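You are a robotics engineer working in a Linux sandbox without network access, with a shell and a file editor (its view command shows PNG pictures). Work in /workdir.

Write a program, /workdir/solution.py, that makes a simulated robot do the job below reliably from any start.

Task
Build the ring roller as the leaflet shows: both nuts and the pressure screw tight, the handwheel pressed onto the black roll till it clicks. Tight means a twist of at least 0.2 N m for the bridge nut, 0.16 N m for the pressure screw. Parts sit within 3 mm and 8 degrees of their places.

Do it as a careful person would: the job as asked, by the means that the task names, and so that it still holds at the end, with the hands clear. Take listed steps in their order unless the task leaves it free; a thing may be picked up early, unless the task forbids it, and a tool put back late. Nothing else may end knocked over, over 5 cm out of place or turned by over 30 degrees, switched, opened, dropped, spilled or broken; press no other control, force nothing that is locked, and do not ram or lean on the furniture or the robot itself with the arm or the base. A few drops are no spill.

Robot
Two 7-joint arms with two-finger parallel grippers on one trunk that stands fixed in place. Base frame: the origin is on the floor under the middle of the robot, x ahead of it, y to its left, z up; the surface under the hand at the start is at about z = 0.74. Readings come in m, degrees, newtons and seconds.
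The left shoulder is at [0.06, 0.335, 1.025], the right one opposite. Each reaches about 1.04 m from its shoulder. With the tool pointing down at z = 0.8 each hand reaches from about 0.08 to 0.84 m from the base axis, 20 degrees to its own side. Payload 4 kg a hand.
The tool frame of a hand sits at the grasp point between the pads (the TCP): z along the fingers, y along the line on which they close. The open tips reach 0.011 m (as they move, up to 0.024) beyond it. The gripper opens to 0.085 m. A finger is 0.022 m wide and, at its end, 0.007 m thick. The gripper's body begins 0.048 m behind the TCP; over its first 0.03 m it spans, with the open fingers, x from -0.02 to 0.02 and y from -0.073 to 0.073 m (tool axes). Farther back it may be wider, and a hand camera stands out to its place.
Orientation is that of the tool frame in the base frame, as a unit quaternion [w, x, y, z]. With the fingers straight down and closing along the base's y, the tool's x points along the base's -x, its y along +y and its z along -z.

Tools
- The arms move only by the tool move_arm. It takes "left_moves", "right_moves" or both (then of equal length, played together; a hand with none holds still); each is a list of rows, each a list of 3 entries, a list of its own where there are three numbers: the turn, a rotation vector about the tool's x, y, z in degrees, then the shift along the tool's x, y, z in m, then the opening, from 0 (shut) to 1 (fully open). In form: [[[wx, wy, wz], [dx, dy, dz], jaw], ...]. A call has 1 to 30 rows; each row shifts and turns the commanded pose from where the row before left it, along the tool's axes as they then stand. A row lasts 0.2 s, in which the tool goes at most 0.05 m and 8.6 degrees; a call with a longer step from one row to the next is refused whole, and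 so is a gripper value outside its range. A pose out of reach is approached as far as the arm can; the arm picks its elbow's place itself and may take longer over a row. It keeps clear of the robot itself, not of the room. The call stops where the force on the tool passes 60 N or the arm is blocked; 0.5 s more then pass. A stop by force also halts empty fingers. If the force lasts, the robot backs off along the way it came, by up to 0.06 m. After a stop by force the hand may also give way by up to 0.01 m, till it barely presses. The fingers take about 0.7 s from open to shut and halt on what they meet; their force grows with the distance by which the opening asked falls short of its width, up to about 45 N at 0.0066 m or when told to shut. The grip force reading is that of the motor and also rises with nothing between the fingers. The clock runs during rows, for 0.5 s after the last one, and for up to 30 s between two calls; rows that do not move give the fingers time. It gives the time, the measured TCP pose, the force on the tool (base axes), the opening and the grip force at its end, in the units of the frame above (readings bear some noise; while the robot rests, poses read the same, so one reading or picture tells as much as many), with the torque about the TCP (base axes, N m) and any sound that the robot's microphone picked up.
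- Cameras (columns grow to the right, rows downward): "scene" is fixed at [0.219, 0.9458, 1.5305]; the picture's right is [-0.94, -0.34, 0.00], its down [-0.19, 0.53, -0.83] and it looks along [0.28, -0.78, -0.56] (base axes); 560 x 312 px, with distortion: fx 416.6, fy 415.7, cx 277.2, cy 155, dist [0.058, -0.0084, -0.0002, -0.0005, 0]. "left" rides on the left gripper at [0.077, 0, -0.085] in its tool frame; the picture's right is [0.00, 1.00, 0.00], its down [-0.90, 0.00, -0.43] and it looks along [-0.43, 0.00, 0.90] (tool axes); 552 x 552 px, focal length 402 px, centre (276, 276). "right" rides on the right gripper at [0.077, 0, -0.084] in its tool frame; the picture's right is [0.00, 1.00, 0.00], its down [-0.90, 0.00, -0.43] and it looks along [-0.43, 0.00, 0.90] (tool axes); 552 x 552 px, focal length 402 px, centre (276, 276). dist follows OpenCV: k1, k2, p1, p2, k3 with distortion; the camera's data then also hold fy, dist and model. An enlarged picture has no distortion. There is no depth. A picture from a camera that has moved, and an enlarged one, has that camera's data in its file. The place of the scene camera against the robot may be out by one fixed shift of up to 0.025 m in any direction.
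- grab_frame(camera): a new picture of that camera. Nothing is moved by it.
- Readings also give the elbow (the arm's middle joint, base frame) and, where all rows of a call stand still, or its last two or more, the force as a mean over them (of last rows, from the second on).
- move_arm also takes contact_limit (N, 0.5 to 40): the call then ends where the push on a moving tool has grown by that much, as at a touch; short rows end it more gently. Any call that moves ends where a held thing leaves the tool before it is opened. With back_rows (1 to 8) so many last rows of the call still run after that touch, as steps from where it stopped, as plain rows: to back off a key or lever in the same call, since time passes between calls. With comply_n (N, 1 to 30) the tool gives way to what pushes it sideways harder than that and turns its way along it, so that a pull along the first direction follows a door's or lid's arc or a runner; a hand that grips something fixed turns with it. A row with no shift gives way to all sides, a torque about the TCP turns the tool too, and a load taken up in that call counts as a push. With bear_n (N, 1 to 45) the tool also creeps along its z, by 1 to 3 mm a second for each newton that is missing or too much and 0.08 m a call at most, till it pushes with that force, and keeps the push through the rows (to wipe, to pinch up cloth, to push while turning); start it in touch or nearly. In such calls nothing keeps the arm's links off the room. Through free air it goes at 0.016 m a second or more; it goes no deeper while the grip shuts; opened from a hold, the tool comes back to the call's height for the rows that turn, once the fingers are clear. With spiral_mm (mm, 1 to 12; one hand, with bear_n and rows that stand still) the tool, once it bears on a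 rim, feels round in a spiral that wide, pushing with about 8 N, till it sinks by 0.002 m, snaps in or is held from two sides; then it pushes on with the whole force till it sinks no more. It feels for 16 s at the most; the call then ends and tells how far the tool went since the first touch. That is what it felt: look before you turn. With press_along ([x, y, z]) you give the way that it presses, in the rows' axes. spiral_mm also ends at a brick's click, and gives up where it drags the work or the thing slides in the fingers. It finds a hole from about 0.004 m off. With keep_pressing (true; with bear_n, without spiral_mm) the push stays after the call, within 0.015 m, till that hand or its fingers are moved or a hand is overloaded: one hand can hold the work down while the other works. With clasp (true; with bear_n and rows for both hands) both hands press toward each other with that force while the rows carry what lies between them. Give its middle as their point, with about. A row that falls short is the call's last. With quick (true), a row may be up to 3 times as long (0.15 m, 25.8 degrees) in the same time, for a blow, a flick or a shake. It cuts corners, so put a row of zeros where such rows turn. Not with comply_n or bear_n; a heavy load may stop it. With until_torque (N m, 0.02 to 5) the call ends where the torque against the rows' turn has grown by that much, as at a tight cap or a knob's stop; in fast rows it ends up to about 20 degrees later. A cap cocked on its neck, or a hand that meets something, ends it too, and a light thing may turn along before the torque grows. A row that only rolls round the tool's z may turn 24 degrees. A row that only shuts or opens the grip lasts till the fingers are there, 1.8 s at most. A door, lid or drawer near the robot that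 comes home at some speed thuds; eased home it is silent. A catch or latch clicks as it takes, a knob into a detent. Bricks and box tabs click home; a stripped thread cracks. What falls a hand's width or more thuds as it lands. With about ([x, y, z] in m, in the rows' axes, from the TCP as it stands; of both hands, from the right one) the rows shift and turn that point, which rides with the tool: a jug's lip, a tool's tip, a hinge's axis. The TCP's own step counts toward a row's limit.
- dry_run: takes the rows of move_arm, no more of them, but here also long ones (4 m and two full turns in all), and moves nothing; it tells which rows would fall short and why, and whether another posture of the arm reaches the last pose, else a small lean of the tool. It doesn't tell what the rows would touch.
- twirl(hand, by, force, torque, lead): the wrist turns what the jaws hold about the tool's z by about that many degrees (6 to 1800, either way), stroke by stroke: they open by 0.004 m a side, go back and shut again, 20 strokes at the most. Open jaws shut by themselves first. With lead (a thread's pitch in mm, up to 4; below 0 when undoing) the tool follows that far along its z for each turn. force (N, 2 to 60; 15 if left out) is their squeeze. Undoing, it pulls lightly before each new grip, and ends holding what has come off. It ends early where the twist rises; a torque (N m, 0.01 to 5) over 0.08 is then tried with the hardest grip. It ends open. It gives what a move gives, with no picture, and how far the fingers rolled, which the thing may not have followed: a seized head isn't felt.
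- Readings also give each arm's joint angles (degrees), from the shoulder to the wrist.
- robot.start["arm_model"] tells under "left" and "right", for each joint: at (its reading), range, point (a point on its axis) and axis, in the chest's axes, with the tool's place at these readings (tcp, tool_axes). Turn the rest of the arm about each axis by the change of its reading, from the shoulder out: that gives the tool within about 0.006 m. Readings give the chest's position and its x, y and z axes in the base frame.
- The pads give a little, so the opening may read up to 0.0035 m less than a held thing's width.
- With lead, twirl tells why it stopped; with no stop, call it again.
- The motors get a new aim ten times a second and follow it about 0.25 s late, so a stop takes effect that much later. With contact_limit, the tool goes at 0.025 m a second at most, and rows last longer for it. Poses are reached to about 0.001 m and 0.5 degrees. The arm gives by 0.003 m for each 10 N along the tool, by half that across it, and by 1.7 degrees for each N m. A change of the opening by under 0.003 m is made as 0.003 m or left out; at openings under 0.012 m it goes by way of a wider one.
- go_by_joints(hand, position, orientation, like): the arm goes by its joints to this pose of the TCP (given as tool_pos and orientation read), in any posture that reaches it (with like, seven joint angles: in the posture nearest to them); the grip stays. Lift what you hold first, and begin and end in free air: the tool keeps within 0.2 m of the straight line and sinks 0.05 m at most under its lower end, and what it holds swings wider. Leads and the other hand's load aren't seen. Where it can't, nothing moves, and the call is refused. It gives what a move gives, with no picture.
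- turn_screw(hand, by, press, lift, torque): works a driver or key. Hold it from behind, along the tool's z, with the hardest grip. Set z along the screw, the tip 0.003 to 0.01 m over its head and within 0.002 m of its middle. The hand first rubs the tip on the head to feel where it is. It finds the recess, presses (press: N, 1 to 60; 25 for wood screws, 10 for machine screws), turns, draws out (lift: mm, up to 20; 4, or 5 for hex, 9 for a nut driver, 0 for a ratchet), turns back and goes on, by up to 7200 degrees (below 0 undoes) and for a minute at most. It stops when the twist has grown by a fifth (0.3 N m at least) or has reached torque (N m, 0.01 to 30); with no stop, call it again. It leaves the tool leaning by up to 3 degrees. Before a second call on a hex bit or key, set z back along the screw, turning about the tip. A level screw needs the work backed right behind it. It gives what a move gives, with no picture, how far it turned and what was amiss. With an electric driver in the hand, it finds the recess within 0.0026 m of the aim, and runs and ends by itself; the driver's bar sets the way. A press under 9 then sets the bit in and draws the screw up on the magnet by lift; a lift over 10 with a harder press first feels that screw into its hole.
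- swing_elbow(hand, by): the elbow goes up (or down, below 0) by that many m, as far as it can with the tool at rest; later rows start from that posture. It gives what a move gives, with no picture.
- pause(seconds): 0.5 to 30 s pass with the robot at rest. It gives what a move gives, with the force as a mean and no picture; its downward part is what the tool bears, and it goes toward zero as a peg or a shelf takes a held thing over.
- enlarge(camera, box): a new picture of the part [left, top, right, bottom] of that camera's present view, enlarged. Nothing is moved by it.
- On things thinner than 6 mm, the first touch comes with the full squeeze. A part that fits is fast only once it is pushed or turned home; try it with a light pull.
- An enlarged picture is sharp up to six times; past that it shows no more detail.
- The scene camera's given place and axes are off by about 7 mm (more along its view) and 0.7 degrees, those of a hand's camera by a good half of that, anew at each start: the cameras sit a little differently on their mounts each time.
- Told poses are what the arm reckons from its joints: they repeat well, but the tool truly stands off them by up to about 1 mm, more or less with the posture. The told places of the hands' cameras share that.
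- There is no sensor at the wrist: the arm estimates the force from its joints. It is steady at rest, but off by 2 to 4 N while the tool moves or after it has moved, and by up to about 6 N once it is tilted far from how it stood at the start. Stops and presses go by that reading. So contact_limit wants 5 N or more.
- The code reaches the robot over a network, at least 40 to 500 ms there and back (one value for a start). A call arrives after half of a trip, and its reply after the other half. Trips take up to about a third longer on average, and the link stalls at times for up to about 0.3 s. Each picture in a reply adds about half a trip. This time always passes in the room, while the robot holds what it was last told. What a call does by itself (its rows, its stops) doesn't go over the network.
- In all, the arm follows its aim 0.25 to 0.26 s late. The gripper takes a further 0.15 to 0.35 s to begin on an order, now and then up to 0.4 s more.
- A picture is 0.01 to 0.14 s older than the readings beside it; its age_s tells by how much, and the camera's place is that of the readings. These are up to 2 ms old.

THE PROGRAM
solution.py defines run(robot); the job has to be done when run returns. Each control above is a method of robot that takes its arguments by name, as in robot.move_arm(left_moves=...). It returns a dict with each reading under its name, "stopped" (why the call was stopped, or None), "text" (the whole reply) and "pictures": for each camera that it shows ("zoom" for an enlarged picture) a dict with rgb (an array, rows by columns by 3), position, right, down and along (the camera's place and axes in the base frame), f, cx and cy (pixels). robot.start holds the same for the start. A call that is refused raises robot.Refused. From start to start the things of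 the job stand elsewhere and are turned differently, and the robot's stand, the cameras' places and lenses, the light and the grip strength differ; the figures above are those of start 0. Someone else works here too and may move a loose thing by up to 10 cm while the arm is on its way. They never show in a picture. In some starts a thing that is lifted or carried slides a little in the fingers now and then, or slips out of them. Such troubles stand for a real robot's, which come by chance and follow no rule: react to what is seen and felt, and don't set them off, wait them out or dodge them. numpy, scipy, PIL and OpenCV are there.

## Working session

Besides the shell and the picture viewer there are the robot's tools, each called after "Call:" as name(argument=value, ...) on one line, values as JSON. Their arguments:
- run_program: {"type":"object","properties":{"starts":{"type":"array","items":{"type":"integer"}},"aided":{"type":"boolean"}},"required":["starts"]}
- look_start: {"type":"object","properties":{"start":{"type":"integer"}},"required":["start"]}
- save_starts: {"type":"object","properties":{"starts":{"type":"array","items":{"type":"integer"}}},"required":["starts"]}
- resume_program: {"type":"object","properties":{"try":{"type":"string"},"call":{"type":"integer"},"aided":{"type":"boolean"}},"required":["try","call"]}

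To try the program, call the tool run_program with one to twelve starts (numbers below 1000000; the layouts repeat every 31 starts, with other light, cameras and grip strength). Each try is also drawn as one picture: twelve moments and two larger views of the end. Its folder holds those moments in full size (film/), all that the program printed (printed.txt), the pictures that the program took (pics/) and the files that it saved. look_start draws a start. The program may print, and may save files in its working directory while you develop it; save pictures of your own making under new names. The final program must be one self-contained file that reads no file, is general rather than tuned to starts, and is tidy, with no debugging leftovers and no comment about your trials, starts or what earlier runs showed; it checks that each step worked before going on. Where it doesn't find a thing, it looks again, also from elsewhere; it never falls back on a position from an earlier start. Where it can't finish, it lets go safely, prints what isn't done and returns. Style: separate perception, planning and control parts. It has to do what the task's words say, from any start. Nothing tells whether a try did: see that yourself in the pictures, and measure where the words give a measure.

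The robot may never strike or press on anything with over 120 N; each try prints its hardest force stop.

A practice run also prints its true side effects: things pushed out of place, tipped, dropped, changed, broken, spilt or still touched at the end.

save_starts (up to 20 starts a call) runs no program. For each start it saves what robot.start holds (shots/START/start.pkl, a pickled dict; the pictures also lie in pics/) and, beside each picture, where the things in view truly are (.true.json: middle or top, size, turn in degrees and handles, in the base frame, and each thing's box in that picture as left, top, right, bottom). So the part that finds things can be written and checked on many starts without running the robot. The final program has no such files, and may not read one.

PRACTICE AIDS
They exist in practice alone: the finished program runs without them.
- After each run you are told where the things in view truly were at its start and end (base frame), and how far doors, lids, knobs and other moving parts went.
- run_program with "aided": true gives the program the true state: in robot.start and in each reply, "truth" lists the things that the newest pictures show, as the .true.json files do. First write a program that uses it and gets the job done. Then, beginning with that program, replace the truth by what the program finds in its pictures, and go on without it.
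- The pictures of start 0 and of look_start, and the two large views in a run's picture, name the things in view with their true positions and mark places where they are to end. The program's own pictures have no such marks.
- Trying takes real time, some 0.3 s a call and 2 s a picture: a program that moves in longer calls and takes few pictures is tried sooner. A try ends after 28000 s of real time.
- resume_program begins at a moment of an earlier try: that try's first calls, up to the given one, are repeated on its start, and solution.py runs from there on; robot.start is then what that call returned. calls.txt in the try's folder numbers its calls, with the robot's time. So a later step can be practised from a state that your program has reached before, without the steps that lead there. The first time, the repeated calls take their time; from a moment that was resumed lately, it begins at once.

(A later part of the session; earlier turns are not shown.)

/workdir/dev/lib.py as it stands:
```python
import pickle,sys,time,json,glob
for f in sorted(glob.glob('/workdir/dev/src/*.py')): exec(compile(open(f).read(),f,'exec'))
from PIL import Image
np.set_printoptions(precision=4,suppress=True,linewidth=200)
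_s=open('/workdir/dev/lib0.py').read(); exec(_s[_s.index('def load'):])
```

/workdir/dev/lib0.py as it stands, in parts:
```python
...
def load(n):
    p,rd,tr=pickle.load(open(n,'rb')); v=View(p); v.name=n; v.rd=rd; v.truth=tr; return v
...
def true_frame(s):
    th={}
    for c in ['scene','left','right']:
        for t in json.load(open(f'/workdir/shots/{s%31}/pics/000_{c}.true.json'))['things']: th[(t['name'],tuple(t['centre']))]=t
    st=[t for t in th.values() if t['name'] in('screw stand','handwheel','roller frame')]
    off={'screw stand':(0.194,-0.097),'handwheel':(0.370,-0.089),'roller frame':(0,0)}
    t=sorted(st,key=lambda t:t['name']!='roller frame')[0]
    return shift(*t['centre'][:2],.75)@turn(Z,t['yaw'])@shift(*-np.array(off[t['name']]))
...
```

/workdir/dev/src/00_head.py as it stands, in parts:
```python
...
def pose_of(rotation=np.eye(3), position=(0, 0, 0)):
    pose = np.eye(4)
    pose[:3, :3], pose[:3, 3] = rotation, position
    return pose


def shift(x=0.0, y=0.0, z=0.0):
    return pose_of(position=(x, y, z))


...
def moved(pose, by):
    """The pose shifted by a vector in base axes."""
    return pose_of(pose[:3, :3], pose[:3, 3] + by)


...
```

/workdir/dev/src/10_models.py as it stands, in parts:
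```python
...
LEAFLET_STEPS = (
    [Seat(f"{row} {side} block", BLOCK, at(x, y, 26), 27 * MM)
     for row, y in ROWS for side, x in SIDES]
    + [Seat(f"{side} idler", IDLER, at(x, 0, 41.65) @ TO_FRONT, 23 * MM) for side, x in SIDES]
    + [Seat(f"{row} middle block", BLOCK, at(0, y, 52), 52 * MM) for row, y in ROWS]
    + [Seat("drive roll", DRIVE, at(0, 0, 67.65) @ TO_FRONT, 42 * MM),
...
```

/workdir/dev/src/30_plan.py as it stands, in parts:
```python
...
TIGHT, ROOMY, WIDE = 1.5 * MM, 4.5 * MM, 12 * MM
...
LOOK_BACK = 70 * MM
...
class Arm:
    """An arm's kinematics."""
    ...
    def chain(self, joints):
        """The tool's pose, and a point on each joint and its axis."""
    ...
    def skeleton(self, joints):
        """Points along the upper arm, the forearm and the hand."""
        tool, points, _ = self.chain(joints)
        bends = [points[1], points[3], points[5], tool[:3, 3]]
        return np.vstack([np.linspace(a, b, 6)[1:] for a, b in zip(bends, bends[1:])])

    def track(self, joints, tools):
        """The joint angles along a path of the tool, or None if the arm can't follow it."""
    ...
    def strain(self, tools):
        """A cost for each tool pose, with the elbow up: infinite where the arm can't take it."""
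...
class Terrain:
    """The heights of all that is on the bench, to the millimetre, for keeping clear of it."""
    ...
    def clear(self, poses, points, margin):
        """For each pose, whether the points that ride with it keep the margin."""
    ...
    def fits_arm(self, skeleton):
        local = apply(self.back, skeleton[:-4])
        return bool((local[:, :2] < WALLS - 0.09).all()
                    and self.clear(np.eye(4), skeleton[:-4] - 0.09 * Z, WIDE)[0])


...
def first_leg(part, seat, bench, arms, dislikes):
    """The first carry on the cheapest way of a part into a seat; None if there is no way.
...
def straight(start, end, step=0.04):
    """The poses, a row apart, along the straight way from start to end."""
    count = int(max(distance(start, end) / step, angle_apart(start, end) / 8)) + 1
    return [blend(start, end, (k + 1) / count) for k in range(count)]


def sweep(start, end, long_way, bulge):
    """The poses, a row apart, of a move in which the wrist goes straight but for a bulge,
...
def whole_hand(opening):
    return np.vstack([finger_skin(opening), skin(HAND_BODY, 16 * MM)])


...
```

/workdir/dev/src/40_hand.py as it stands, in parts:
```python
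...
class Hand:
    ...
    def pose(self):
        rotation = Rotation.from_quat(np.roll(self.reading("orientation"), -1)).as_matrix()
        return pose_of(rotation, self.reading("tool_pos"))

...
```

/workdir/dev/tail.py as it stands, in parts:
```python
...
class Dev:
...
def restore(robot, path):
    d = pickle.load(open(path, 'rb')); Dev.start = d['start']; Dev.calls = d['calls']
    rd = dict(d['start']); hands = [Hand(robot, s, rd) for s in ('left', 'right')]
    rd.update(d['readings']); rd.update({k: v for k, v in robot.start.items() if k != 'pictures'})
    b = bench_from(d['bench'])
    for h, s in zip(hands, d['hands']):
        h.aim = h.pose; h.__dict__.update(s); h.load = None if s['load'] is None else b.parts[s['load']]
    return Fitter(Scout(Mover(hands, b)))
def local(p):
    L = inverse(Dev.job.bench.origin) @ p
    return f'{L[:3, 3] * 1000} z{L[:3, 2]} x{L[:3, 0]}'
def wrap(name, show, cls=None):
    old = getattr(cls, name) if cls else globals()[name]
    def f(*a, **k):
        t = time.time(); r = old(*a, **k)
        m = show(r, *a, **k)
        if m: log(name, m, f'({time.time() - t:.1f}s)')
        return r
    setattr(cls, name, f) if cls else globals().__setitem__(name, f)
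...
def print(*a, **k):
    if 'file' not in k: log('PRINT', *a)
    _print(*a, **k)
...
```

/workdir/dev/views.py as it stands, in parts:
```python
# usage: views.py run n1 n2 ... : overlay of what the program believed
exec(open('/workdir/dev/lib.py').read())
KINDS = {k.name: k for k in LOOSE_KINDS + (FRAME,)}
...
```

```bash
cd /workdir; grep -v "  move_arm [lr] [0-9]*  p" runs/011_start0/log.txt | cut -c1-200
```

```text
[81 0s] LEG bearing block right cost 4.5 w 19 from [-248.92   18.      1.52] z[-0.  0.  1.] x[-0.2   0.98 -0.  ] to front left block tilts 0 0
[82 146s]     swing_elbow r 0 {'by': 0.25} p [0.6296, -0.2004, 0.8521] F [1.2, 3.0, 0.7] T [-0.38, 0.12, -0.15] w 0.0313  {'right hand out of reach, approached as far as the arm can': 'row 1'}
[82 146s] PRINT front left block: the right arm has no clear way
[83 147s]         off [0.1 0.  0.4] 0.16d
[83 147s] LEG bearing block right cost 4.5 w 19 from [-248.92   18.      1.52] z[-0.  0.  1.] x[-0.2   0.98 -0.  ] to front left block tilts 0 0
[84 150s]     swing_elbow r 0 {'by': 0.25} p [0.6299, -0.2004, 0.8923] F [1.2, 0.0, -0.2] T [0.15, 0.23, -0.15] w 0.0313  {'right hand out of reach, approached as far as the arm can': 'row 1'}
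[84 150s] PRINT front left block: the right arm has no clear way
[85 151s]         off [ 0.05 -0.3  -0.6 ] 0.08d
[85 151s] LEG bearing block right cost 4.5 w 19 from [-248.92   18.      1.52] z[-0.  0.  1.] x[-0.2   0.98 -0.  ] to front left block tilts 0 0
[87 155s] locate v87 0.88 bearing block moved [ 0.57 -0.29 -0.32] 0.0d | truth bearing block d[0.6  0.02 1.38] tilt 0/0 (0.1s)
[88 160s]     move_arm r 7 {'contact_limit': 9} p [0.6194, 0.0921, 0.7803] F [0.2, 1.5, 0.6] T [-0.21, 0.07, -0.17] w 0.0352  
[90 162s]         off [-0.17  1.18  0.36] 0.22d
[92 167s] locate_in_hand v92 0.84 tool-d [ 0.06  0.4  -0.62] [ 0.07 -0.01  0.02] (0.0s)
[92 167s] locate_host v92 0.77 frame d [0.19 0.92 0.4 ] [ 0.03  0.02 -0.04] (0.1s)
[93 169s]         off [-0.03  0.67 -0.28] 0.31d
[94 172s]     move_arm r 9 {'contact_limit': 7} p [0.571, -0.1114, 0.8072] F [-1.1, 1.3, 1.6] T [0.09, 0.07, 0.04] w 0.0189 stopped in row 9 (right hand): the force on the tool changed by as much as w
[94 172s]         off [-0.13  0.67  2.42] 0.32d
[95 173s]         off [ 0.9  -0.2   0.02] 0.16d
[96 173s] locate_in_hand v96 0.86 tool-d [ 0.2  -0.16  0.66] [-0.19  0.   -0.27] (0.0s)
[96 173s] locate_host v96 0.77 frame d [0.27 0.77 0.23] [ 0.05  0.   -0.01] (0.1s)
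[97 175s]         off [-0.11 -0.46 -1.14] 0.36d
[98 178s]     move_arm r 9 {'contact_limit': 7} p [0.5702, -0.1113, 0.8071] F [-0.6, 0.7, 2.8] T [0.02, -0.15, -0.04] w 0.0189  
[98 178s]         off [-0.51 -0.16  1.86] 0.32d
[100 180s] locate_host v100 0.85 frame d [0.11 0.75 0.56] [0.05 0.02 0.02] (0.1s)
[100 180s] locate_seated v100 0.65 d [ 0.07 -0.43  0.06] 1.9d (0.0s)
[100 180s] carry done (79.8s)
[100 180s] CHECKPOINT 2 calls 100 real 95
[100 180s] LEG bearing block right cost 5.4 w 19 from [-126.17  100.12    0.91] z[0. 0. 1.] x[-0.25 -0.97  0.  ] to front right block tilts 20 20
[102 186s] locate v102 0.88 bearing block moved [ 0.2  -0.77  0.28] 0.1d | truth bearing block d[-0.77 -0.29  1.37] tilt 0/0 (0.1s)
[103 190s]     move_arm r 7 {'contact_limit': 9} p [0.6922, -0.0292, 0.7824] F [-2.2, 0.9, 1.0] T [-0.04, -0.06, -0.08] w 0.0355  
[105 194s]         off [ 0.13  0.06 -0.31] 0.14d
[107 200s] locate_in_hand v107 0.73 tool-d [ 0.09  0.35 -0.08] [-0.36 -0.1  -0.68] (0.0s)
[107 200s] locate_host v107 0.84 frame d [0.16 0.5  0.74] [ 0.01  0.08 -0.04] (0.1s)
[108 202s]         off [ 0.89  0.24 -0.46] 0.19d
[109 205s]     move_arm r 9 {'contact_limit': 7} p [0.5698, -0.2095, 0.8086] F [0.3, 1.6, 1.9] T [-0.22, 0.01, -0.12] w 0.0189  
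[109 205s]         off [-0.01 -0.16  1.64] 0.32d
[111 207s] locate_host v111 0.78 frame d [0.08 0.52 0.61] [ 0.06  0.08 -0.05] (0.1s)
[111 207s] locate_seated v111 0.79 d [-0.18 -0.5  -0.45] 0.6d (0.0s)
[111 207s] carry done (67.1s)
[111 207s] CHECKPOINT 3 calls 111 real 163
[111 207s] LEG idler roll right cost 1.1 w 38 from [275.3   59.83  25.21] z[-0.  1.  0.] x[ 0.  0. -1.] to left idler tilts 0 20
[113 212s] recognise v113 0.47 idler roll [275.97  59.7   25.05] z[ 0.  1. -0.] x[ 0. -0. -1.] | truth idler roll d[ 0.21 -0.63  1.23] tilt 90/90 (0.9s)
[113 212s] locate v113 0.47 idler roll moved [-0.13 -0.67 -0.16] 0.1d | truth idler roll d[ 0.21 -0.63  1.23] tilt 90/90 (1.0s)
[114 218s]     move_arm r 7 {'contact_limit': 9} p [0.6587, -0.4327, 0.7918] F [-0.7, 2.0, -0.2] T [-0.31, -0.09, -0.13] w 0.0544  
[116 221s]         off [ 0.43  0.41 -0.04] 0.17d
[118 225s] locate_in_hand v118 0.74 tool-d [-0.72  1.17  0.81] [-0.    0.27 -0.05] (0.1s)
[118 225s] locate_host v118 0.78 frame d [-0.11  0.73  0.62] [ 0.11  0.07 -0.07] (0.1s)
[119 227s]         off [ 0.01  0.06 -0.6 ] 0.37d
[120 229s]     move_arm r 8 {'contact_limit': 7} p [0.6005, -0.1061, 0.8086] F [0.4, 0.8, 0.4] T [0.01, 0.09, -0.07] w 0.0376  
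[120 229s]         off [ 0.91 -0.44  0.7 ] 0.25d
[122 232s] locate_host v122 0.85 frame d [-0.01  0.6   0.74] [ 0.07  0.09 -0.05] (0.1s)
[122 232s] locate_seated v122 0.70 d [-0.14  0.02 -0.17] 0.2d (0.1s)
[122 232s] carry done (52.9s)
[122 232s] CHECKPOINT 4 calls 122 real 217
[122 232s] LEG idler roll right cost 1.1 w 38 from [195.16  59.74  25.71] z[ 0. -1. -0.] x[ 0.  0. -1.] to right idler tilts 0 20
[124 236s] recognise v124 0.44 idler roll [195.99  59.9   25.2 ] z[ 0.  1. -0.] x[ 0. -0. -1.] | truth idler roll d[ 0.49 -0.65  1.39] tilt 90/90 (1.1s)
[124 236s] locate v124 0.44 idler roll moved [ 0.16 -0.83 -0.5 ] 0.1d | truth idler roll d[ 0.49 -0.65  1.38] tilt 90/90 (1.2s)
[125 242s]     move_arm r 7 {'contact_limit': 9} p [0.6591, -0.3525, 0.7916] F [-1.1, 1.7, 0.6] T [-0.24, 0.04, -0.11] w 0.0553  
[127 245s]         off [ 0.42  0.26 -0.19] 0.21d
[129 249s] locate_in_hand v129 0.74 tool-d [-0.04  0.27  0.21] [-0.   -0.1  -0.16] (0.0s)
[129 249s] locate_host v129 0.80 frame d [0.61 0.52 0.58] [ 0.13  0.05 -0.04] (0.1s)
[130 250s]         off [ 0.16  0.15 -0.86] 0.24d
[131 253s]     move_arm r 8 {'contact_limit': 7} p [0.6001, -0.2066, 0.8087] F [0.7, -1.5, -0.1] T [0.39, 0.05, -0.08] w 0.0376  
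[131 253s]         off [-0.34 -0.05  1.34] 0.26d
[133 255s] locate_host v133 0.81 frame d [0.37 0.59 0.81] [ 0.13  0.15 -0.08] (0.2s)
[133 255s] locate_seated v133 0.72 d [-0.05 -0.02  0.29] 0.1d (0.1s)
[133 255s] carry done (50.4s)
[133 255s] CHECKPOINT 5 calls 133 real 268
[133 255s] LEG bearing block left cost 6.6 w 19 from [-289.     86.22    0.69] z[-0. -0.  1.] x[-1. -0. -0.] to back middle block tilts 20 20
[142 283s] calibrate mount [-0.33  0.33  0.21] [-2.25  1.57 -8.67] frame [ 601.35 -156.98  750.08] z [-0.05 -0.05 57.3 ] yaw -90.31 (0.8s)
[144 287s] locate v144 0.84 bearing block moved [ 1.11 -0.53  0.23] 0.4d | truth bearing block d[ 0.4  -0.21  1.1 ] tilt 0/0 (0.1s)
[145 292s]     move_arm l 7 {'contact_limit': 9} p [0.6865, 0.1399, 0.783] F [-1.0, 0.8, -2.1] T [0.0, -0.29, 0.08] w 0.0352  
[147 294s]         off [ 0.01 -0.31  0.59] 0.15d
[149 299s] locate_in_hand v149 0.80 tool-d [-0.44 -0.33 -0.04] [ 0.44 -0.07  0.26] (0.0s)
[149 299s] locate_host v149 0.73 frame d [0.62 0.92 0.67] [ 0.04 -0.13 -0.31] (0.1s)
[150 300s]         off [ 0.02  0.55 -0.48] 0.10d
[151 304s]     move_arm l 15 {'contact_limit': 7} p [0.6304, -0.1492, 0.8345] F [-3.7, -2.1, 2.4] T [0.59, -0.69, 0.1] w 0.0189  
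[151 304s]         off [-0.08 -0.15  1.02] 0.14d
[153 307s] locate_host v153 0.84 frame d [0.59 0.94 0.69] [ 0.02 -0.09 -0.26] (0.1s)
[153 307s] locate_seated v153 0.75 d [ 0.08 -0.95  0.88] 0.8d (0.0s)
[153 307s] carry done (108.4s)
[153 307s] CHECKPOINT 6 calls 153 real 377
[153 307s] LEG bearing block left cost 41.1 w 30 from [-248.32  154.67   -0.21] z[-0.32  0.95  0.  ] x[-0.95 -0.32  0.  ] to [ 112.93 -137.69    9.5 ] z[0.71 0.71 0.  ] x[-0.71  0.71 -0.  ] tilts 10 1
[154 310s]     swing_elbow l 0 {'by': 0.25} p [0.6303, -0.15, 0.9056] F [0.3, -2.1, -2.2] T [0.32, -0.09, -0.17] w 0.0364  {'left hand out of reach, approached as far as the arm can': 'row 1'}
[154 310s] PRINT front middle block: the left arm has no clear way
[155 311s]         off [ 0.43 -0.07  0.49] 0.16d
[155 311s] LEG bearing block left cost 41.1 w 30 from [-248.32  154.67   -0.21] z[-0.32  0.95  0.  ] x[-0.95 -0.32  0.  ] to [ 112.93 -137.69    9.5 ] z[0.71 0.71 0.  ] x[-0.71  0.71 -0.  ] tilts 10 1
[156 313s]     swing_elbow l 0 {'by': 0.25} p [0.6304, -0.1501, 0.9454] F [-1.5, -1.0, -1.3] T [0.12, -0.47, -0.19] w 0.0364  {'left hand out of reach, approached as far as the arm can': 'row 1'}
[156 313s] PRINT front middle block: the left arm has no clear way
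[157 314s]         off [ 0.66  0.24 -0.79] 0.11d
[157 314s] LEG bearing block left cost 41.1 w 30 from [-248.32  154.67   -0.21] z[-0.32  0.95  0.  ] x[-0.95 -0.32  0.  ] to [ 112.93 -137.69    9.5 ] z[0.71 0.71 0.  ] x[-0.71  0.71 -0.  ] tilts 10 1
[158 316s]     swing_elbow l 0 {'by': 0.25} p [0.6306, -0.1501, 0.9853] F [-0.2, -2.7, -0.2] T [0.62, -0.18, -0.11] w 0.0364  {'left hand out of reach, approached as far as the arm can': 'row 1'}
[158 316s] PRINT front middle block: the left arm has no clear way
[159 319s]         off [ -0.85  -1.3  -11.26] 0.70d
[159 319s] LEG bearing block left cost 41.1 w 30 from [-248.32  154.67   -0.21] z[-0.32  0.95  0.  ] x[-0.95 -0.32  0.  ] to [ 112.93 -137.69    9.5 ] z[0.71 0.71 0.  ] x[-0.71  0.71 -0.  ] tilts 10 1
[160 321s]     swing_elbow l 0 {'by': 0.25} p [0.6292, -0.1487, 1.0145] F [0.7, -1.6, -2.1] T [0.23, -0.1, -0.16] w 0.0364  {'left hand out of reach, approached as far as the arm can': 'row 1'}
[160 321s] PRINT front middle block: the left arm has no clear way
[161 323s]         off [ -1.   -2.1 -30.2] 0.36d
[161 323s] LEG bearing block left cost 41.1 w 30 from [-248.32  154.67   -0.21] z[-0.32  0.95  0.  ] x[-0.95 -0.32  0.  ] to [ 112.93 -137.69    9.5 ] z[0.71 0.71 0.  ] x[-0.71  0.71 -0.  ] tilts 10 1
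[162 325s]     swing_elbow l 0 {'by': 0.25} p [0.6272, -0.1476, 1.024] F [-1.7, -0.4, -0.4] T [0.26, -0.49, -0.07] w 0.0364  {'left hand out of reach, approached as far as the arm can': 'row 1'}
[162 325s] PRINT front middle block: the left arm has no clear way
[163 326s]         off [ -0.8  -0.9 -31.1] 0.49d
[163 326s] LEG bearing block left cost 41.1 w 30 from [-248.32  154.67   -0.21] z[-0.32  0.95  0.  ] x[-0.95 -0.32  0.  ] to [ 112.93 -137.69    9.5 ] z[0.71 0.71 0.  ] x[-0.71  0.71 -0.  ] tilts 10 1
[164 328s]     swing_elbow l 0 {'by': 0.25} p [0.6262, -0.1469, 1.033] F [-0.9, -0.7, -0.2] T [0.28, -0.31, 0.0] w 0.0364  {'left hand out of reach, approached as far as the arm can': 'row 1'}
[164 328s] PRINT front middle block: the left arm has no clear way
[165 330s]         off [ -1.3  -1.9 -30.5] 0.58d
[165 330s] LEG bearing block left cost 41.1 w 30 from [-248.32  154.67   -0.21] z[-0.32  0.95  0.  ] x[-0.95 -0.32  0.  ] to [ 112.93 -137.69    9.5 ] z[0.71 0.71 0.  ] x[-0.71  0.71 -0.  ] tilts 10 1
[166 332s]     swing_elbow l 0 {'by': 0.25} p [0.6244, -0.1456, 1.0425] F [-0.8, -1.6, -2.2] T [0.36, -0.28, -0.14] w 0.0364  {'left hand out of reach, approached as far as the arm can': 'row 1'}
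[166 332s] PRINT front middle block: the left arm has no clear way
[167 334s]         off [ -0.8  -1.2 -30.3] 0.63d
[167 334s] LEG bearing block left cost 41.1 w 30 from [-248.32  154.67   -0.21] z[-0.32  0.95  0.  ] x[-0.95 -0.32  0.  ] to [ 112.93 -137.69    9.5 ] z[0.71 0.71 0.  ] x[-0.71  0.71 -0.  ] tilts 10 1
[168 336s]     swing_elbow l 0 {'by': 0.25} p [0.6231, -0.1448, 1.0522] F [-2.1, 0.0, -2.1] T [0.19, -0.56, 0.06] w 0.0364  {'left hand out of reach, approached as far as the arm can': 'row 1'}
[168 336s] PRINT front middle block: the left arm has no clear way
[169 337s]         off [ -1.6  -1.6 -31. ] 0.36d
[169 337s] LEG bearing block left cost 41.1 w 30 from [-248.32  154.67   -0.21] z[-0.32  0.95  0.  ] x[-0.95 -0.32  0.  ] to [ 112.93 -137.69    9.5 ] z[0.71 0.71 0.  ] x[-0.71  0.71 -0.  ] tilts 10 1
[170 339s]     swing_elbow l 0 {'by': 0.25} p [0.6215, -0.1432, 1.0613] F [-1.6, -1.1, -2.3] T [0.16, -0.39, 0.01] w 0.0364  {'left hand out of reach, approached as far as the arm can': 'row 1'}
[170 339s] PRINT front middle block: the left arm has no clear way
[171 341s]         off [ -0.9  -0.8 -31.2] 0.49d
[171 341s] LEG bearing block left cost 41.1 w 30 from [-248.32  154.67   -0.21] z[-0.32  0.95  0.  ] x[-0.95 -0.32  0.  ] to [ 112.93 -137.69    9.5 ] z[0.71 0.71 0.  ] x[-0.71  0.71 -0.  ] tilts 10 1
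[172 343s]     swing_elbow l 0 {'by': 0.25} p [0.6207, -0.1423, 1.0701] F [-2.4, -1.6, -1.4] T [0.41, -0.49, 0.16] w 0.0364  {'left hand out of reach, approached as far as the arm can': 'row 1'}
[172 343s] PRINT front middle block: the left arm has no clear way
[173 345s]         off [ -1.1  -2.1 -31. ] 0.43d
[173 345s] LEG bearing block left cost 41.1 w 30 from [-248.32  154.67   -0.21] z[-0.32  0.95  0.  ] x[-0.95 -0.32  0.  ] to [ 112.93 -137.69    9.5 ] z[0.71 0.71 0.  ] x[-0.71  0.71 -0.  ] tilts 10 1
[174 347s]     swing_elbow l 0 {'by': 0.25} p [0.6185, -0.1413, 1.0791] F [-2.7, -2.2, -0.8] T [0.55, -0.7, 0.04] w 0.0364  {'left hand out of reach, approached as far as the arm can': 'row 1'}
[174 347s] PRINT front middle block: the left arm has no clear way
[175 349s]         off [ -1.3  -2.1 -30.9] 0.47d
[175 349s] LEG bearing block left cost 41.1 w 30 from [-248.32  154.67   -0.21] z[-0.32  0.95  0.  ] x[-0.95 -0.32  0.  ] to [ 112.93 -137.69    9.5 ] z[0.71 0.71 0.  ] x[-0.71  0.71 -0.  ] tilts 10 1
[176 350s]     swing_elbow l 0 {'by': 0.25} p [0.6164, -0.14, 1.0882] F [0.1, -1.7, 0.7] T [0.49, -0.34, -0.1] w 0.0364  {'left hand out of reach, approached as far as the arm can': 'row 1'}
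[176 350s] PRINT front middle block: the left arm has no clear way
[177 352s]         off [ -1.2  -0.8 -30.9] 0.57d
[177 352s] PRINT Traceback (most recent call last):
  File "solution.py", line 1891, in run
    job.fill(seat); checkpoint(job, f'{k}')
    ~~~~~~~~^^^^^^
  File "solution.py", line 1786, in fill
    raise RuntimeError("gave up")
RuntimeError: gave up
```

```bash
cd /workdir && cat > dev/off.py <<'EOF'
# offline: restore a checkpoint without robot
exec(open('/workdir/dev/lib.py').read())
_t = open('/workdir/dev/tail.py').read(); exec(_t[:_t.index('def wrap(')])
class NoRobot:
    start = {}; Refused = KeyError
def ck(run, name):
    Dev.job = restore(NoRobot(), glob.glob(f'/workdir/runs/{int(run):03d}_*/ck_{name}.pkl')[0]); return Dev.job
EOF
cat > dev/t10.py <<'EOF'
exec(open('/workdir/dev/off.py').read())
for run,name,k in ((9,'1',2),(11,'6',7)):
    job=ck(run,name); b=job.bench; seat=LEAFLET_STEPS[k]
    legs=[(first_leg(p,seat,b,[h.arm for h in job.hands],[]),p) for p in b.parts if p.kind is seat.kind and not p.seat]
    leg,part=min(legs,key=lambda l:l[0].cost)
    h=job.hands[leg.arm]; o=job.hands[1-leg.arm]; end=leg.tool@shift(z=-LOOK_BACK); start=h.aim
    print('joints',np.degrees(h.joints),'\nstart',local(start),'\nend',local(end), h.arm.strain(end), 'other', local(o.pose))
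    terrain=Terrain(b); pts=whole_hand(.05); level=.75
    for long_way in (0,1):
      for height in (0.1,0.12,.15,.18,.22):
        top=level+height
        up, over = (moved(pose, Z * max(top - pose[2, 3], 0)) for pose in (start, end))
        middle = [up] + sweep(up, over, long_way, 0*Z)
        cl=terrain.clear(middle,pts,WIDE)
        path=straight(start,up)+middle+straight(over,end)
        n=max([n for n in range(len(path)+1) if h.arm.track(h.joints,path[:n]) is not None])
        tr=h.arm.track(h.joints,path[:n]); sk=[h.arm.skeleton(q) for q in tr]
        print(long_way,height,'clear',cl.all(),'track',n,len(path),np.degrees(tr[-1]) if tr else '','fits',all(terrain.fits_arm(s) for s in sk),'other',min([cdist(s,o.arm.skeleton(o.joints)).min() for s in sk] or [0]))
EOF
python3 dev/t10.py
```

```text
joints [  1.5  49.2 -22.6  71.1  19.4  63.2  64. ] 
start [ 44.48  29.96 102.62] z[ 0.    0.01 -1.  ] x[-1.  0. -0.] 
end [-248.92   18.    100.57] z[ 0. -0. -1.] x[-0.2   0.98 -0.  ] 1.9175982908399003 other [-486.5  -200.26  298.52] z[-0.    0.01 -1.  ] x[-0.    1.    0.01]
0 0.1 clear False track 13 13 [ 36.27  67.05  -3.43  28.35   3.18  84.64 -26.36] fits True other 0.3238976868127617
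0 0.12 clear False track 13 13 [ 36.16  67.08  -3.97  28.34   3.68  84.65 -26.5 ] fits True other 0.3237475973028276
0 0.15 clear False track 15 15 [ 35.96  67.12  -4.92  28.31   4.56  84.67 -26.75] fits True other 0.323897523491776
0 0.18 clear True track 12 15 [ 33.57  61.74  -7.13  25.88   6.33  92.54 -17.32] fits True other 0.3465439664146623
0 0.22 clear True track 13 17 [ 34.11  63.76  -8.06  14.05   7.43 102.3  -16.73] fits True other 0.3469112267225504
1 0.1 clear False track 16 39 [  4.74  58.96 -45.92  61.7   40.11  73.65 153.28] fits True other 0.4744838371507427
1 0.12 clear False track 15 39 [  4.39  56.98 -44.7   61.32  37.89  74.78 147.27] fits True other 0.481710510189176
1 0.15 clear False track 16 41 [  4.8   55.15 -44.92  58.8   36.49  78.33 148.55] fits True other 0.48244506978476404
1 0.18 clear True track 16 41 [  5.43  53.52 -44.92  55.76  35.19  82.1  149.91] fits True other 0.48183739494987704
1 0.22 clear True track 17 43 [  6.67  51.71 -44.52  50.76  33.64  87.53 151.86] fits True other 0.48224855736461636
joints [  39.1   62.2   23.9   33.9  140.3  -78.3 -113.2] 
start [ -7.26  30.68 155.53] z[ 0.35 -0.01 -0.94] x[ 0.94 -0.    0.35] 
end [-246.39  149.06   90.14] z[-0.06  0.16 -0.98] x[-0.32  0.93  0.17] 0.7412176591693928 other [ 391.38 -278.9   298.72] z[ 0.  0. -1.] x[0.64 0.77 0.  ]
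0 0.1 clear False track 8 17 [  37.19   63.26   34.41   36.05  140.93  -79.29 -153.15] fits True other 0.5200684761353705
0 0.12 clear False track 8 17 [  36.96   62.97   34.44   34.97  141.1   -80.44 -153.65] fits True other 0.5200684761353705
0 0.15 clear True track 7 18 [  37.01   62.42   32.7    33.37  141.18  -81.75 -147.63] fits True other 0.5200684761353705
0 0.18 clear True track 7 19 [  36.01   61.96   32.39   28.97  141.77  -85.71 -149.59] fits True other 0.5182617758165103
0 0.22 clear True track 8 21 [  33.57   62.59   31.23   18.87  142.45  -93.19 -153.68] fits True other 0.510552991017748
1 0.1 clear False track 13 35 [ 33.47  61.75  16.34  35.29 155.41 -76.56 -25.9 ] fits True other 0.5200684761353705
1 0.12 clear True track 13 35 [ 33.42  61.57  16.51  34.42 155.37 -77.58 -26.17] fits True other 0.5200684761353705
1 0.15 clear True track 14 36 [ 32.79  61.33  16.04  32.88 156.71 -79.22 -18.73] fits True other 0.5200684761353705
1 0.18 clear True track 14 37 [ 32.62  61.13  17.48  28.49 155.65 -83.76 -19.71] fits True other 0.5182617758165103
1 0.22 clear True track 19 39 [ 30.1   62.6   19.68  17.21 156.37 -93.36  10.64] fits True other 0.510552991017748
```

```bash
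cd /workdir && cat > dev/t11.py <<'EOF'
exec(open('/workdir/dev/off.py').read())
for s in range(31):
    st=pickle.load(open(f'/workdir/shots/{s}/start.pkl','rb'))
    chest = pose_of(np.transpose(st["chest axes"]), st["chest position"])
    o=''
    for side in ('left','right'):
        a=Arm(st['arm_model'][side],chest)
        T,p,ax=a.chain(np.zeros(7))
        if s==0: print(st['arm_model'][side]['range']); print(T);print(np.c_[p*1000,ax])
        o+=f" {np.round(st[side+'_joint angles']).astype(int)} {a.shoulder} {np.round(T[:3,0],2)}"
    F=true_frame(s)
    print(s,o,F[:2,3],round(np.degrees(np.arctan2(F[1,0],F[0,0]))))
EOF
python3 dev/t11.py; cat shots/0/pics/000_scene.true.json | head -c 900
```

```text
[[-175.0, 175.0], [-126.0, 126.0], [-175.0, 175.0], [2.0, 145.0], [-175.0, 175.0], [-117.0, 117.0], [-175.0, 175.0]]
[[-1.   -0.   -0.    0.06]
 [ 0.   -1.   -0.    0.33]
 [-0.   -0.    1.    2.07]
 [ 0.    0.    0.    1.  ]]
[[  59.83  329.99  896.4     0.      0.     -1.  ]
 [  59.87  335.4  1024.8     0.      1.      0.  ]
 [  59.83  341.75 1235.13   -0.      0.      1.  ]
 [  59.81  335.35 1445.52    0.      1.      0.  ]
 [  59.77  328.97 1653.95   -0.      0.      1.  ]
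 [  59.76  328.83 1759.84    0.      1.     -0.  ]
 [  59.67  328.68 1927.34   -0.     -0.      1.  ]]
[[-175.0, 175.0], [-126.0, 126.0], [-175.0, 175.0], [2.0, 145.0], [-175.0, 175.0], [-117.0, 117.0], [-175.0, 175.0]]
[[-1.    0.    0.    0.06]
 [-0.   -1.   -0.   -0.33]
 [ 0.   -0.    1.    2.07]
 [ 0.    0.    0.    1.  ]]
[[  59.77 -330.01  896.4     0.      0.      1.  ]
 [  59.74 -335.38 1024.8     0.      1.      0.  ]
 [  59.75 -341.7  1235.19    0.      0.     -1.  ]
 [  59.72 -335.35 1445.55    0.      1.      0.  ]
 [  59.68 -328.97 1653.88    0.      0.     -1.  ]
 [  59.68 -328.8  1759.92    0.      1.      0.  ]
 [  59.73 -328.66 1927.42   -0.      0.     -1.  ]]
0  [ -4  31 -40  77  20  79 144] [0.06 0.33 1.02] [-1.  0. -0.] [-43  37 -85  90  37  86 137] [ 0.06 -0.33  1.02] [-1. -0.  0.] [ 0.6  -0.16] -90
1  [ 24  22 -14  68   6  90 143] [0.06 0.33 1.02] [-1. -0.  0.] [-37  32 -73  88  30  83 142] [ 0.06 -0.33  1.02] [-1. -0. -0.] [ 0.68 -0.19] -97
2  [-13  11 -39  86   7  85 154] [0.06 0.33 1.02] [-1.  0. -0.] [ -5  31 -39  80  19  76 145] [ 0.06 -0.33  1.02] [-1.  0.  0.] [ 0.56 -0.06] -84
3  [-26  25 -54  86  20  80 151] [0.06 0.33 1.02] [-1. -0.  0.] [-19  17 -55  82  14  88 145] [ 0.06 -0.33  1.02] [-1. -0. -0.] [ 0.49 -0.15] -97
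4  [  7  20 -32  79  10  84 142] [0.06 0.33 1.02] [-1. -0.  0.] [-24  30 -62  81  26  84 143] [ 0.06 -0.33  1.02] [-1. -0. -0.] [ 0.63 -0.14] -89
5  [-16  29 -51  79  22  83 145] [0.06 0.33 1.02] [-1. -0.  0.] [ -7  30 -44  76  20  82 145] [ 0.06 -0.33  1.02] [-1. -0. -0.] [ 0.53 -0.08] -85
6  [-10  28 -40  82  18  76 148] [0.06 0.33 1.02] [-1.  0.  0.] [-23  30 -61  80  26  85 143] [ 0.06 -0.33  1.02] [-1.  0.  0.] [ 0.68 -0.16] -90
7  [ -7  29 -41  78  19  80 146] [0.06 0.33 1.02] [-1.  0. -0.] [-33  17 -68  88  16  85 144] [ 0.06 -0.33  1.02] [-1. -0. -0.] [ 0.66 -0.14] -95
8  [-30  22 -72  85  20  89 139] [0.06 0.33 1.02] [-1.  0.  0.] [-28  34 -67  87  32  80 138] [ 0.06 -0.33  1.02] [-1.  0.  0.] [ 0.53 -0.12] -88
9  [  6  19 -32  78  10  85 143] [0.06 0.33 1.02] [-1. -0. -0.] [ -8  16 -40  89  10  79 147] [ 0.06 -0.33  1.02] [-1. -0. -0.] [ 0.68 -0.18] -89
10  [  28   32   58   80  -27   83 -150] [0.06 0.33 1.02] [-1.  0. -0.] [  9  29 -44  70  19  89 130] [ 0.06 -0.33  1.02] [-1.  0. -0.] [0.63 0.07] -83
11  [  -9   17   35   76  -10   90 -137] [0.06 0.33 1.02] [-1.  0. -0.] [ 50  24   1  72   0  83 131] [ 0.06 -0.33  1.02] [-1.  0.  0.] [0.54 0.44] -51
12  [ -51   22    4   81   -1   77 -125] [0.06 0.33 1.02] [-1.  0.  0.] [ 21  22 -18  68   7  90 142] [ 0.06 -0.33  1.02] [-1.  0.  0.] [0.62 0.01] -88
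13  [-14  31 -50  82  24  78 143] [0.06 0.33 1.02] [-1. -0. -0.] [ -8  31 -45  80  22  78 144] [ 0.06 -0.33  1.02] [-1. -0. -0.] [ 0.6  -0.09] -90
14  [  30   12   64   90  -11   84 -144] [0.06 0.33 1.02] [-1. -0. -0.] [ 47  24   0  83   0  74 132] [ 0.06 -0.33  1.02] [-1. -0. -0.] [0.6  0.36] -49
15  [-22  25 -51  85  20  80 150] [0.06 0.33 1.02] [-1.  0.  0.] [-31  30 -68  82  28  86 144] [ 0.06 -0.33  1.02] [-1.  0.  0.] [ 0.65 -0.09] -94
16  [  36   32   60   85  -28   79 -154] [0.06 0.33 1.02] [-1. -0.  0.] [  0  32 -39  74  20  80 142] [ 0.06 -0.33  1.02] [-1. -0. -0.] [ 0.67 -0.09] -86
17  [-35  30 -72  82  28  88 145] [0.06 0.33 1.02] [-1.  0.  0.] [ -1  18 -36  87  11  79 145] [ 0.06 -0.33  1.02] [-1.  0. -0.] [ 0.68 -0.01] -88
18  [ -5  14 -35  88   8  80 150] [0.06 0.33 1.02] [-1. -0. -0.] [ -9  15 -41  88  10  80 148] [ 0.06 -0.33  1.02] [-1. -0.  0.] [ 0.7  -0.04] -89
19  [-27  29 -60  88  26  77 145] [0.06 0.33 1.02] [-1.  0. -0.] [ -2  20 -43  76  14  89 140] [ 0.06 -0.33  1.02] [-1.  0. -0.] [0.46 0.  ] -95
20  [ 34  43  -4  34   3 103 143] [0.06 0.33 1.02] [-1. -0. -0.] [ -61   24   17   80   -7   77 -102] [ 0.06 -0.33  1.02] [-1. -0. -0.] [ 0.5  -0.51] -137
21  [  8  23 -32  84  13  77 138] [0.06 0.33 1.02] [-1. -0. -0.] [-34  31 -74  80  29  91 143] [ 0.06 -0.33  1.02] [-1.  0.  0.] [ 0.6 -0.1] -96
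22  [  6  19 -32  75  10  89 144] [0.06 0.33 1.02] [-1.  0.  0.] [-34  21 -76  85  21  90 139] [ 0.06 -0.33  1.02] [-1.  0. -0.] [ 0.6  -0.08] -90
23  [ 38  40 -22  48  14  95 126] [0.06 0.33 1.02] [-1. -0.  0.] [  15    8   45   94   -6   81 -150] [ 0.06 -0.33  1.02] [-1. -0. -0.] [ 0.46 -0.54] -133
24  [  4  22 -37  84  14  78 139] [0.06 0.33 1.02] [-1. -0.  0.] [-14  12 -42  86   8  85 152] [ 0.06 -0.33  1.02] [-1. -0.  0.] [ 0.72 -0.15] -96
25  [ 42  49   3  36  -3  95 140] [0.06 0.33 1.02] [-1. -0.  0.] [  28   15   64   89  -14   84 -144] [ 0.06 -0.33  1.02] [-1. -0.  0.] [ 0.57 -0.45] -130
26  [122 -35  82  89  35  96 141] [0.06 0.33 1.02] [-1. -0. -0.] [ 35  16  -9  87   3  77 136] [ 0.06 -0.33  1.02] [-1. -0.  0.] [0.67 0.06] -86
27  [  6  23 -34  84  13  77 139] [0.06 0.33 1.02] [-1.  0.  0.] [-42  31 -79  86  30  88 144] [ 0.06 -0.33  1.02] [-1.  0. -0.] [ 0.5  -0.13] -96
28  [ 50  26   0  76   0  78 130] [0.06 0.33 1.02] [-1. -0.  0.] [  -5    7   27   95   -3   79 -147] [ 0.06 -0.33  1.02] [-1. -0. -0.] [ 0.45 -0.61] -139
29  [-35  26 -81  89  25  87 133] [0.06 0.33 1.02] [-1.  0.  0.] [  4  19 -33  79  10  85 143] [ 0.06 -0.33  1.02] [-1. -0.  0.] [ 0.64 -0.07] -87
30  [ -4  16 -39  79  10  88 146] [0.06 0.33 1.02] [-1. -0. -0.] [-16  19 -54  88  16  80 141] [ 0.06 -0.33  1.02] [-1. -0.  0.] [ 0.63 -0.13] -91
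{"time_s": 0.0, "things": [{"name": "bearing block", "centre": [0.701, -0.031, 0.76], "size": [0.03, 0.019, 0.02], "yaw": 165.0, "tilt": 0, "foot_top_z": [0.75, 0.77], "box": [238, 153, 249, 164]}, {"name": "bearing block", "centre": [0.482, 0.045, 0.76], "size": [0.03, 0.019, 0.02], "yaw": 115.0, "tilt": 0, "foot_top_z": [0.75, 0.77], "box": [298, 181, 306, 193]}, {"name": "bearing block", "centre": [0.764, 0.094, 0.749], "size": [0.03, 0.019, 0.02], "yaw": 109.0, "tilt": 90, "foot_top_z": [0.74, 0.759], "box": [203, 174, 212, 186]}, {"name": "bearing block", "centre": [0.618, 0.092, 0.76], "size": [0.03, 0.019, 0.02], "yaw": 11.0, "tilt": 0, "foot_top_z": [0.75, 0.77], "box": [247, 182, 258, 192]}, {"name": "bearing block", "centre": [0.687, 0.132, 0.76], "size": [0.03, 0.019, 0.02], "yaw": -90.0, "tilt": 0, "foot_top_z": [0.75, 0.77], "box": [220, 184, 230, 197]}, {"name": "bearing bl
```

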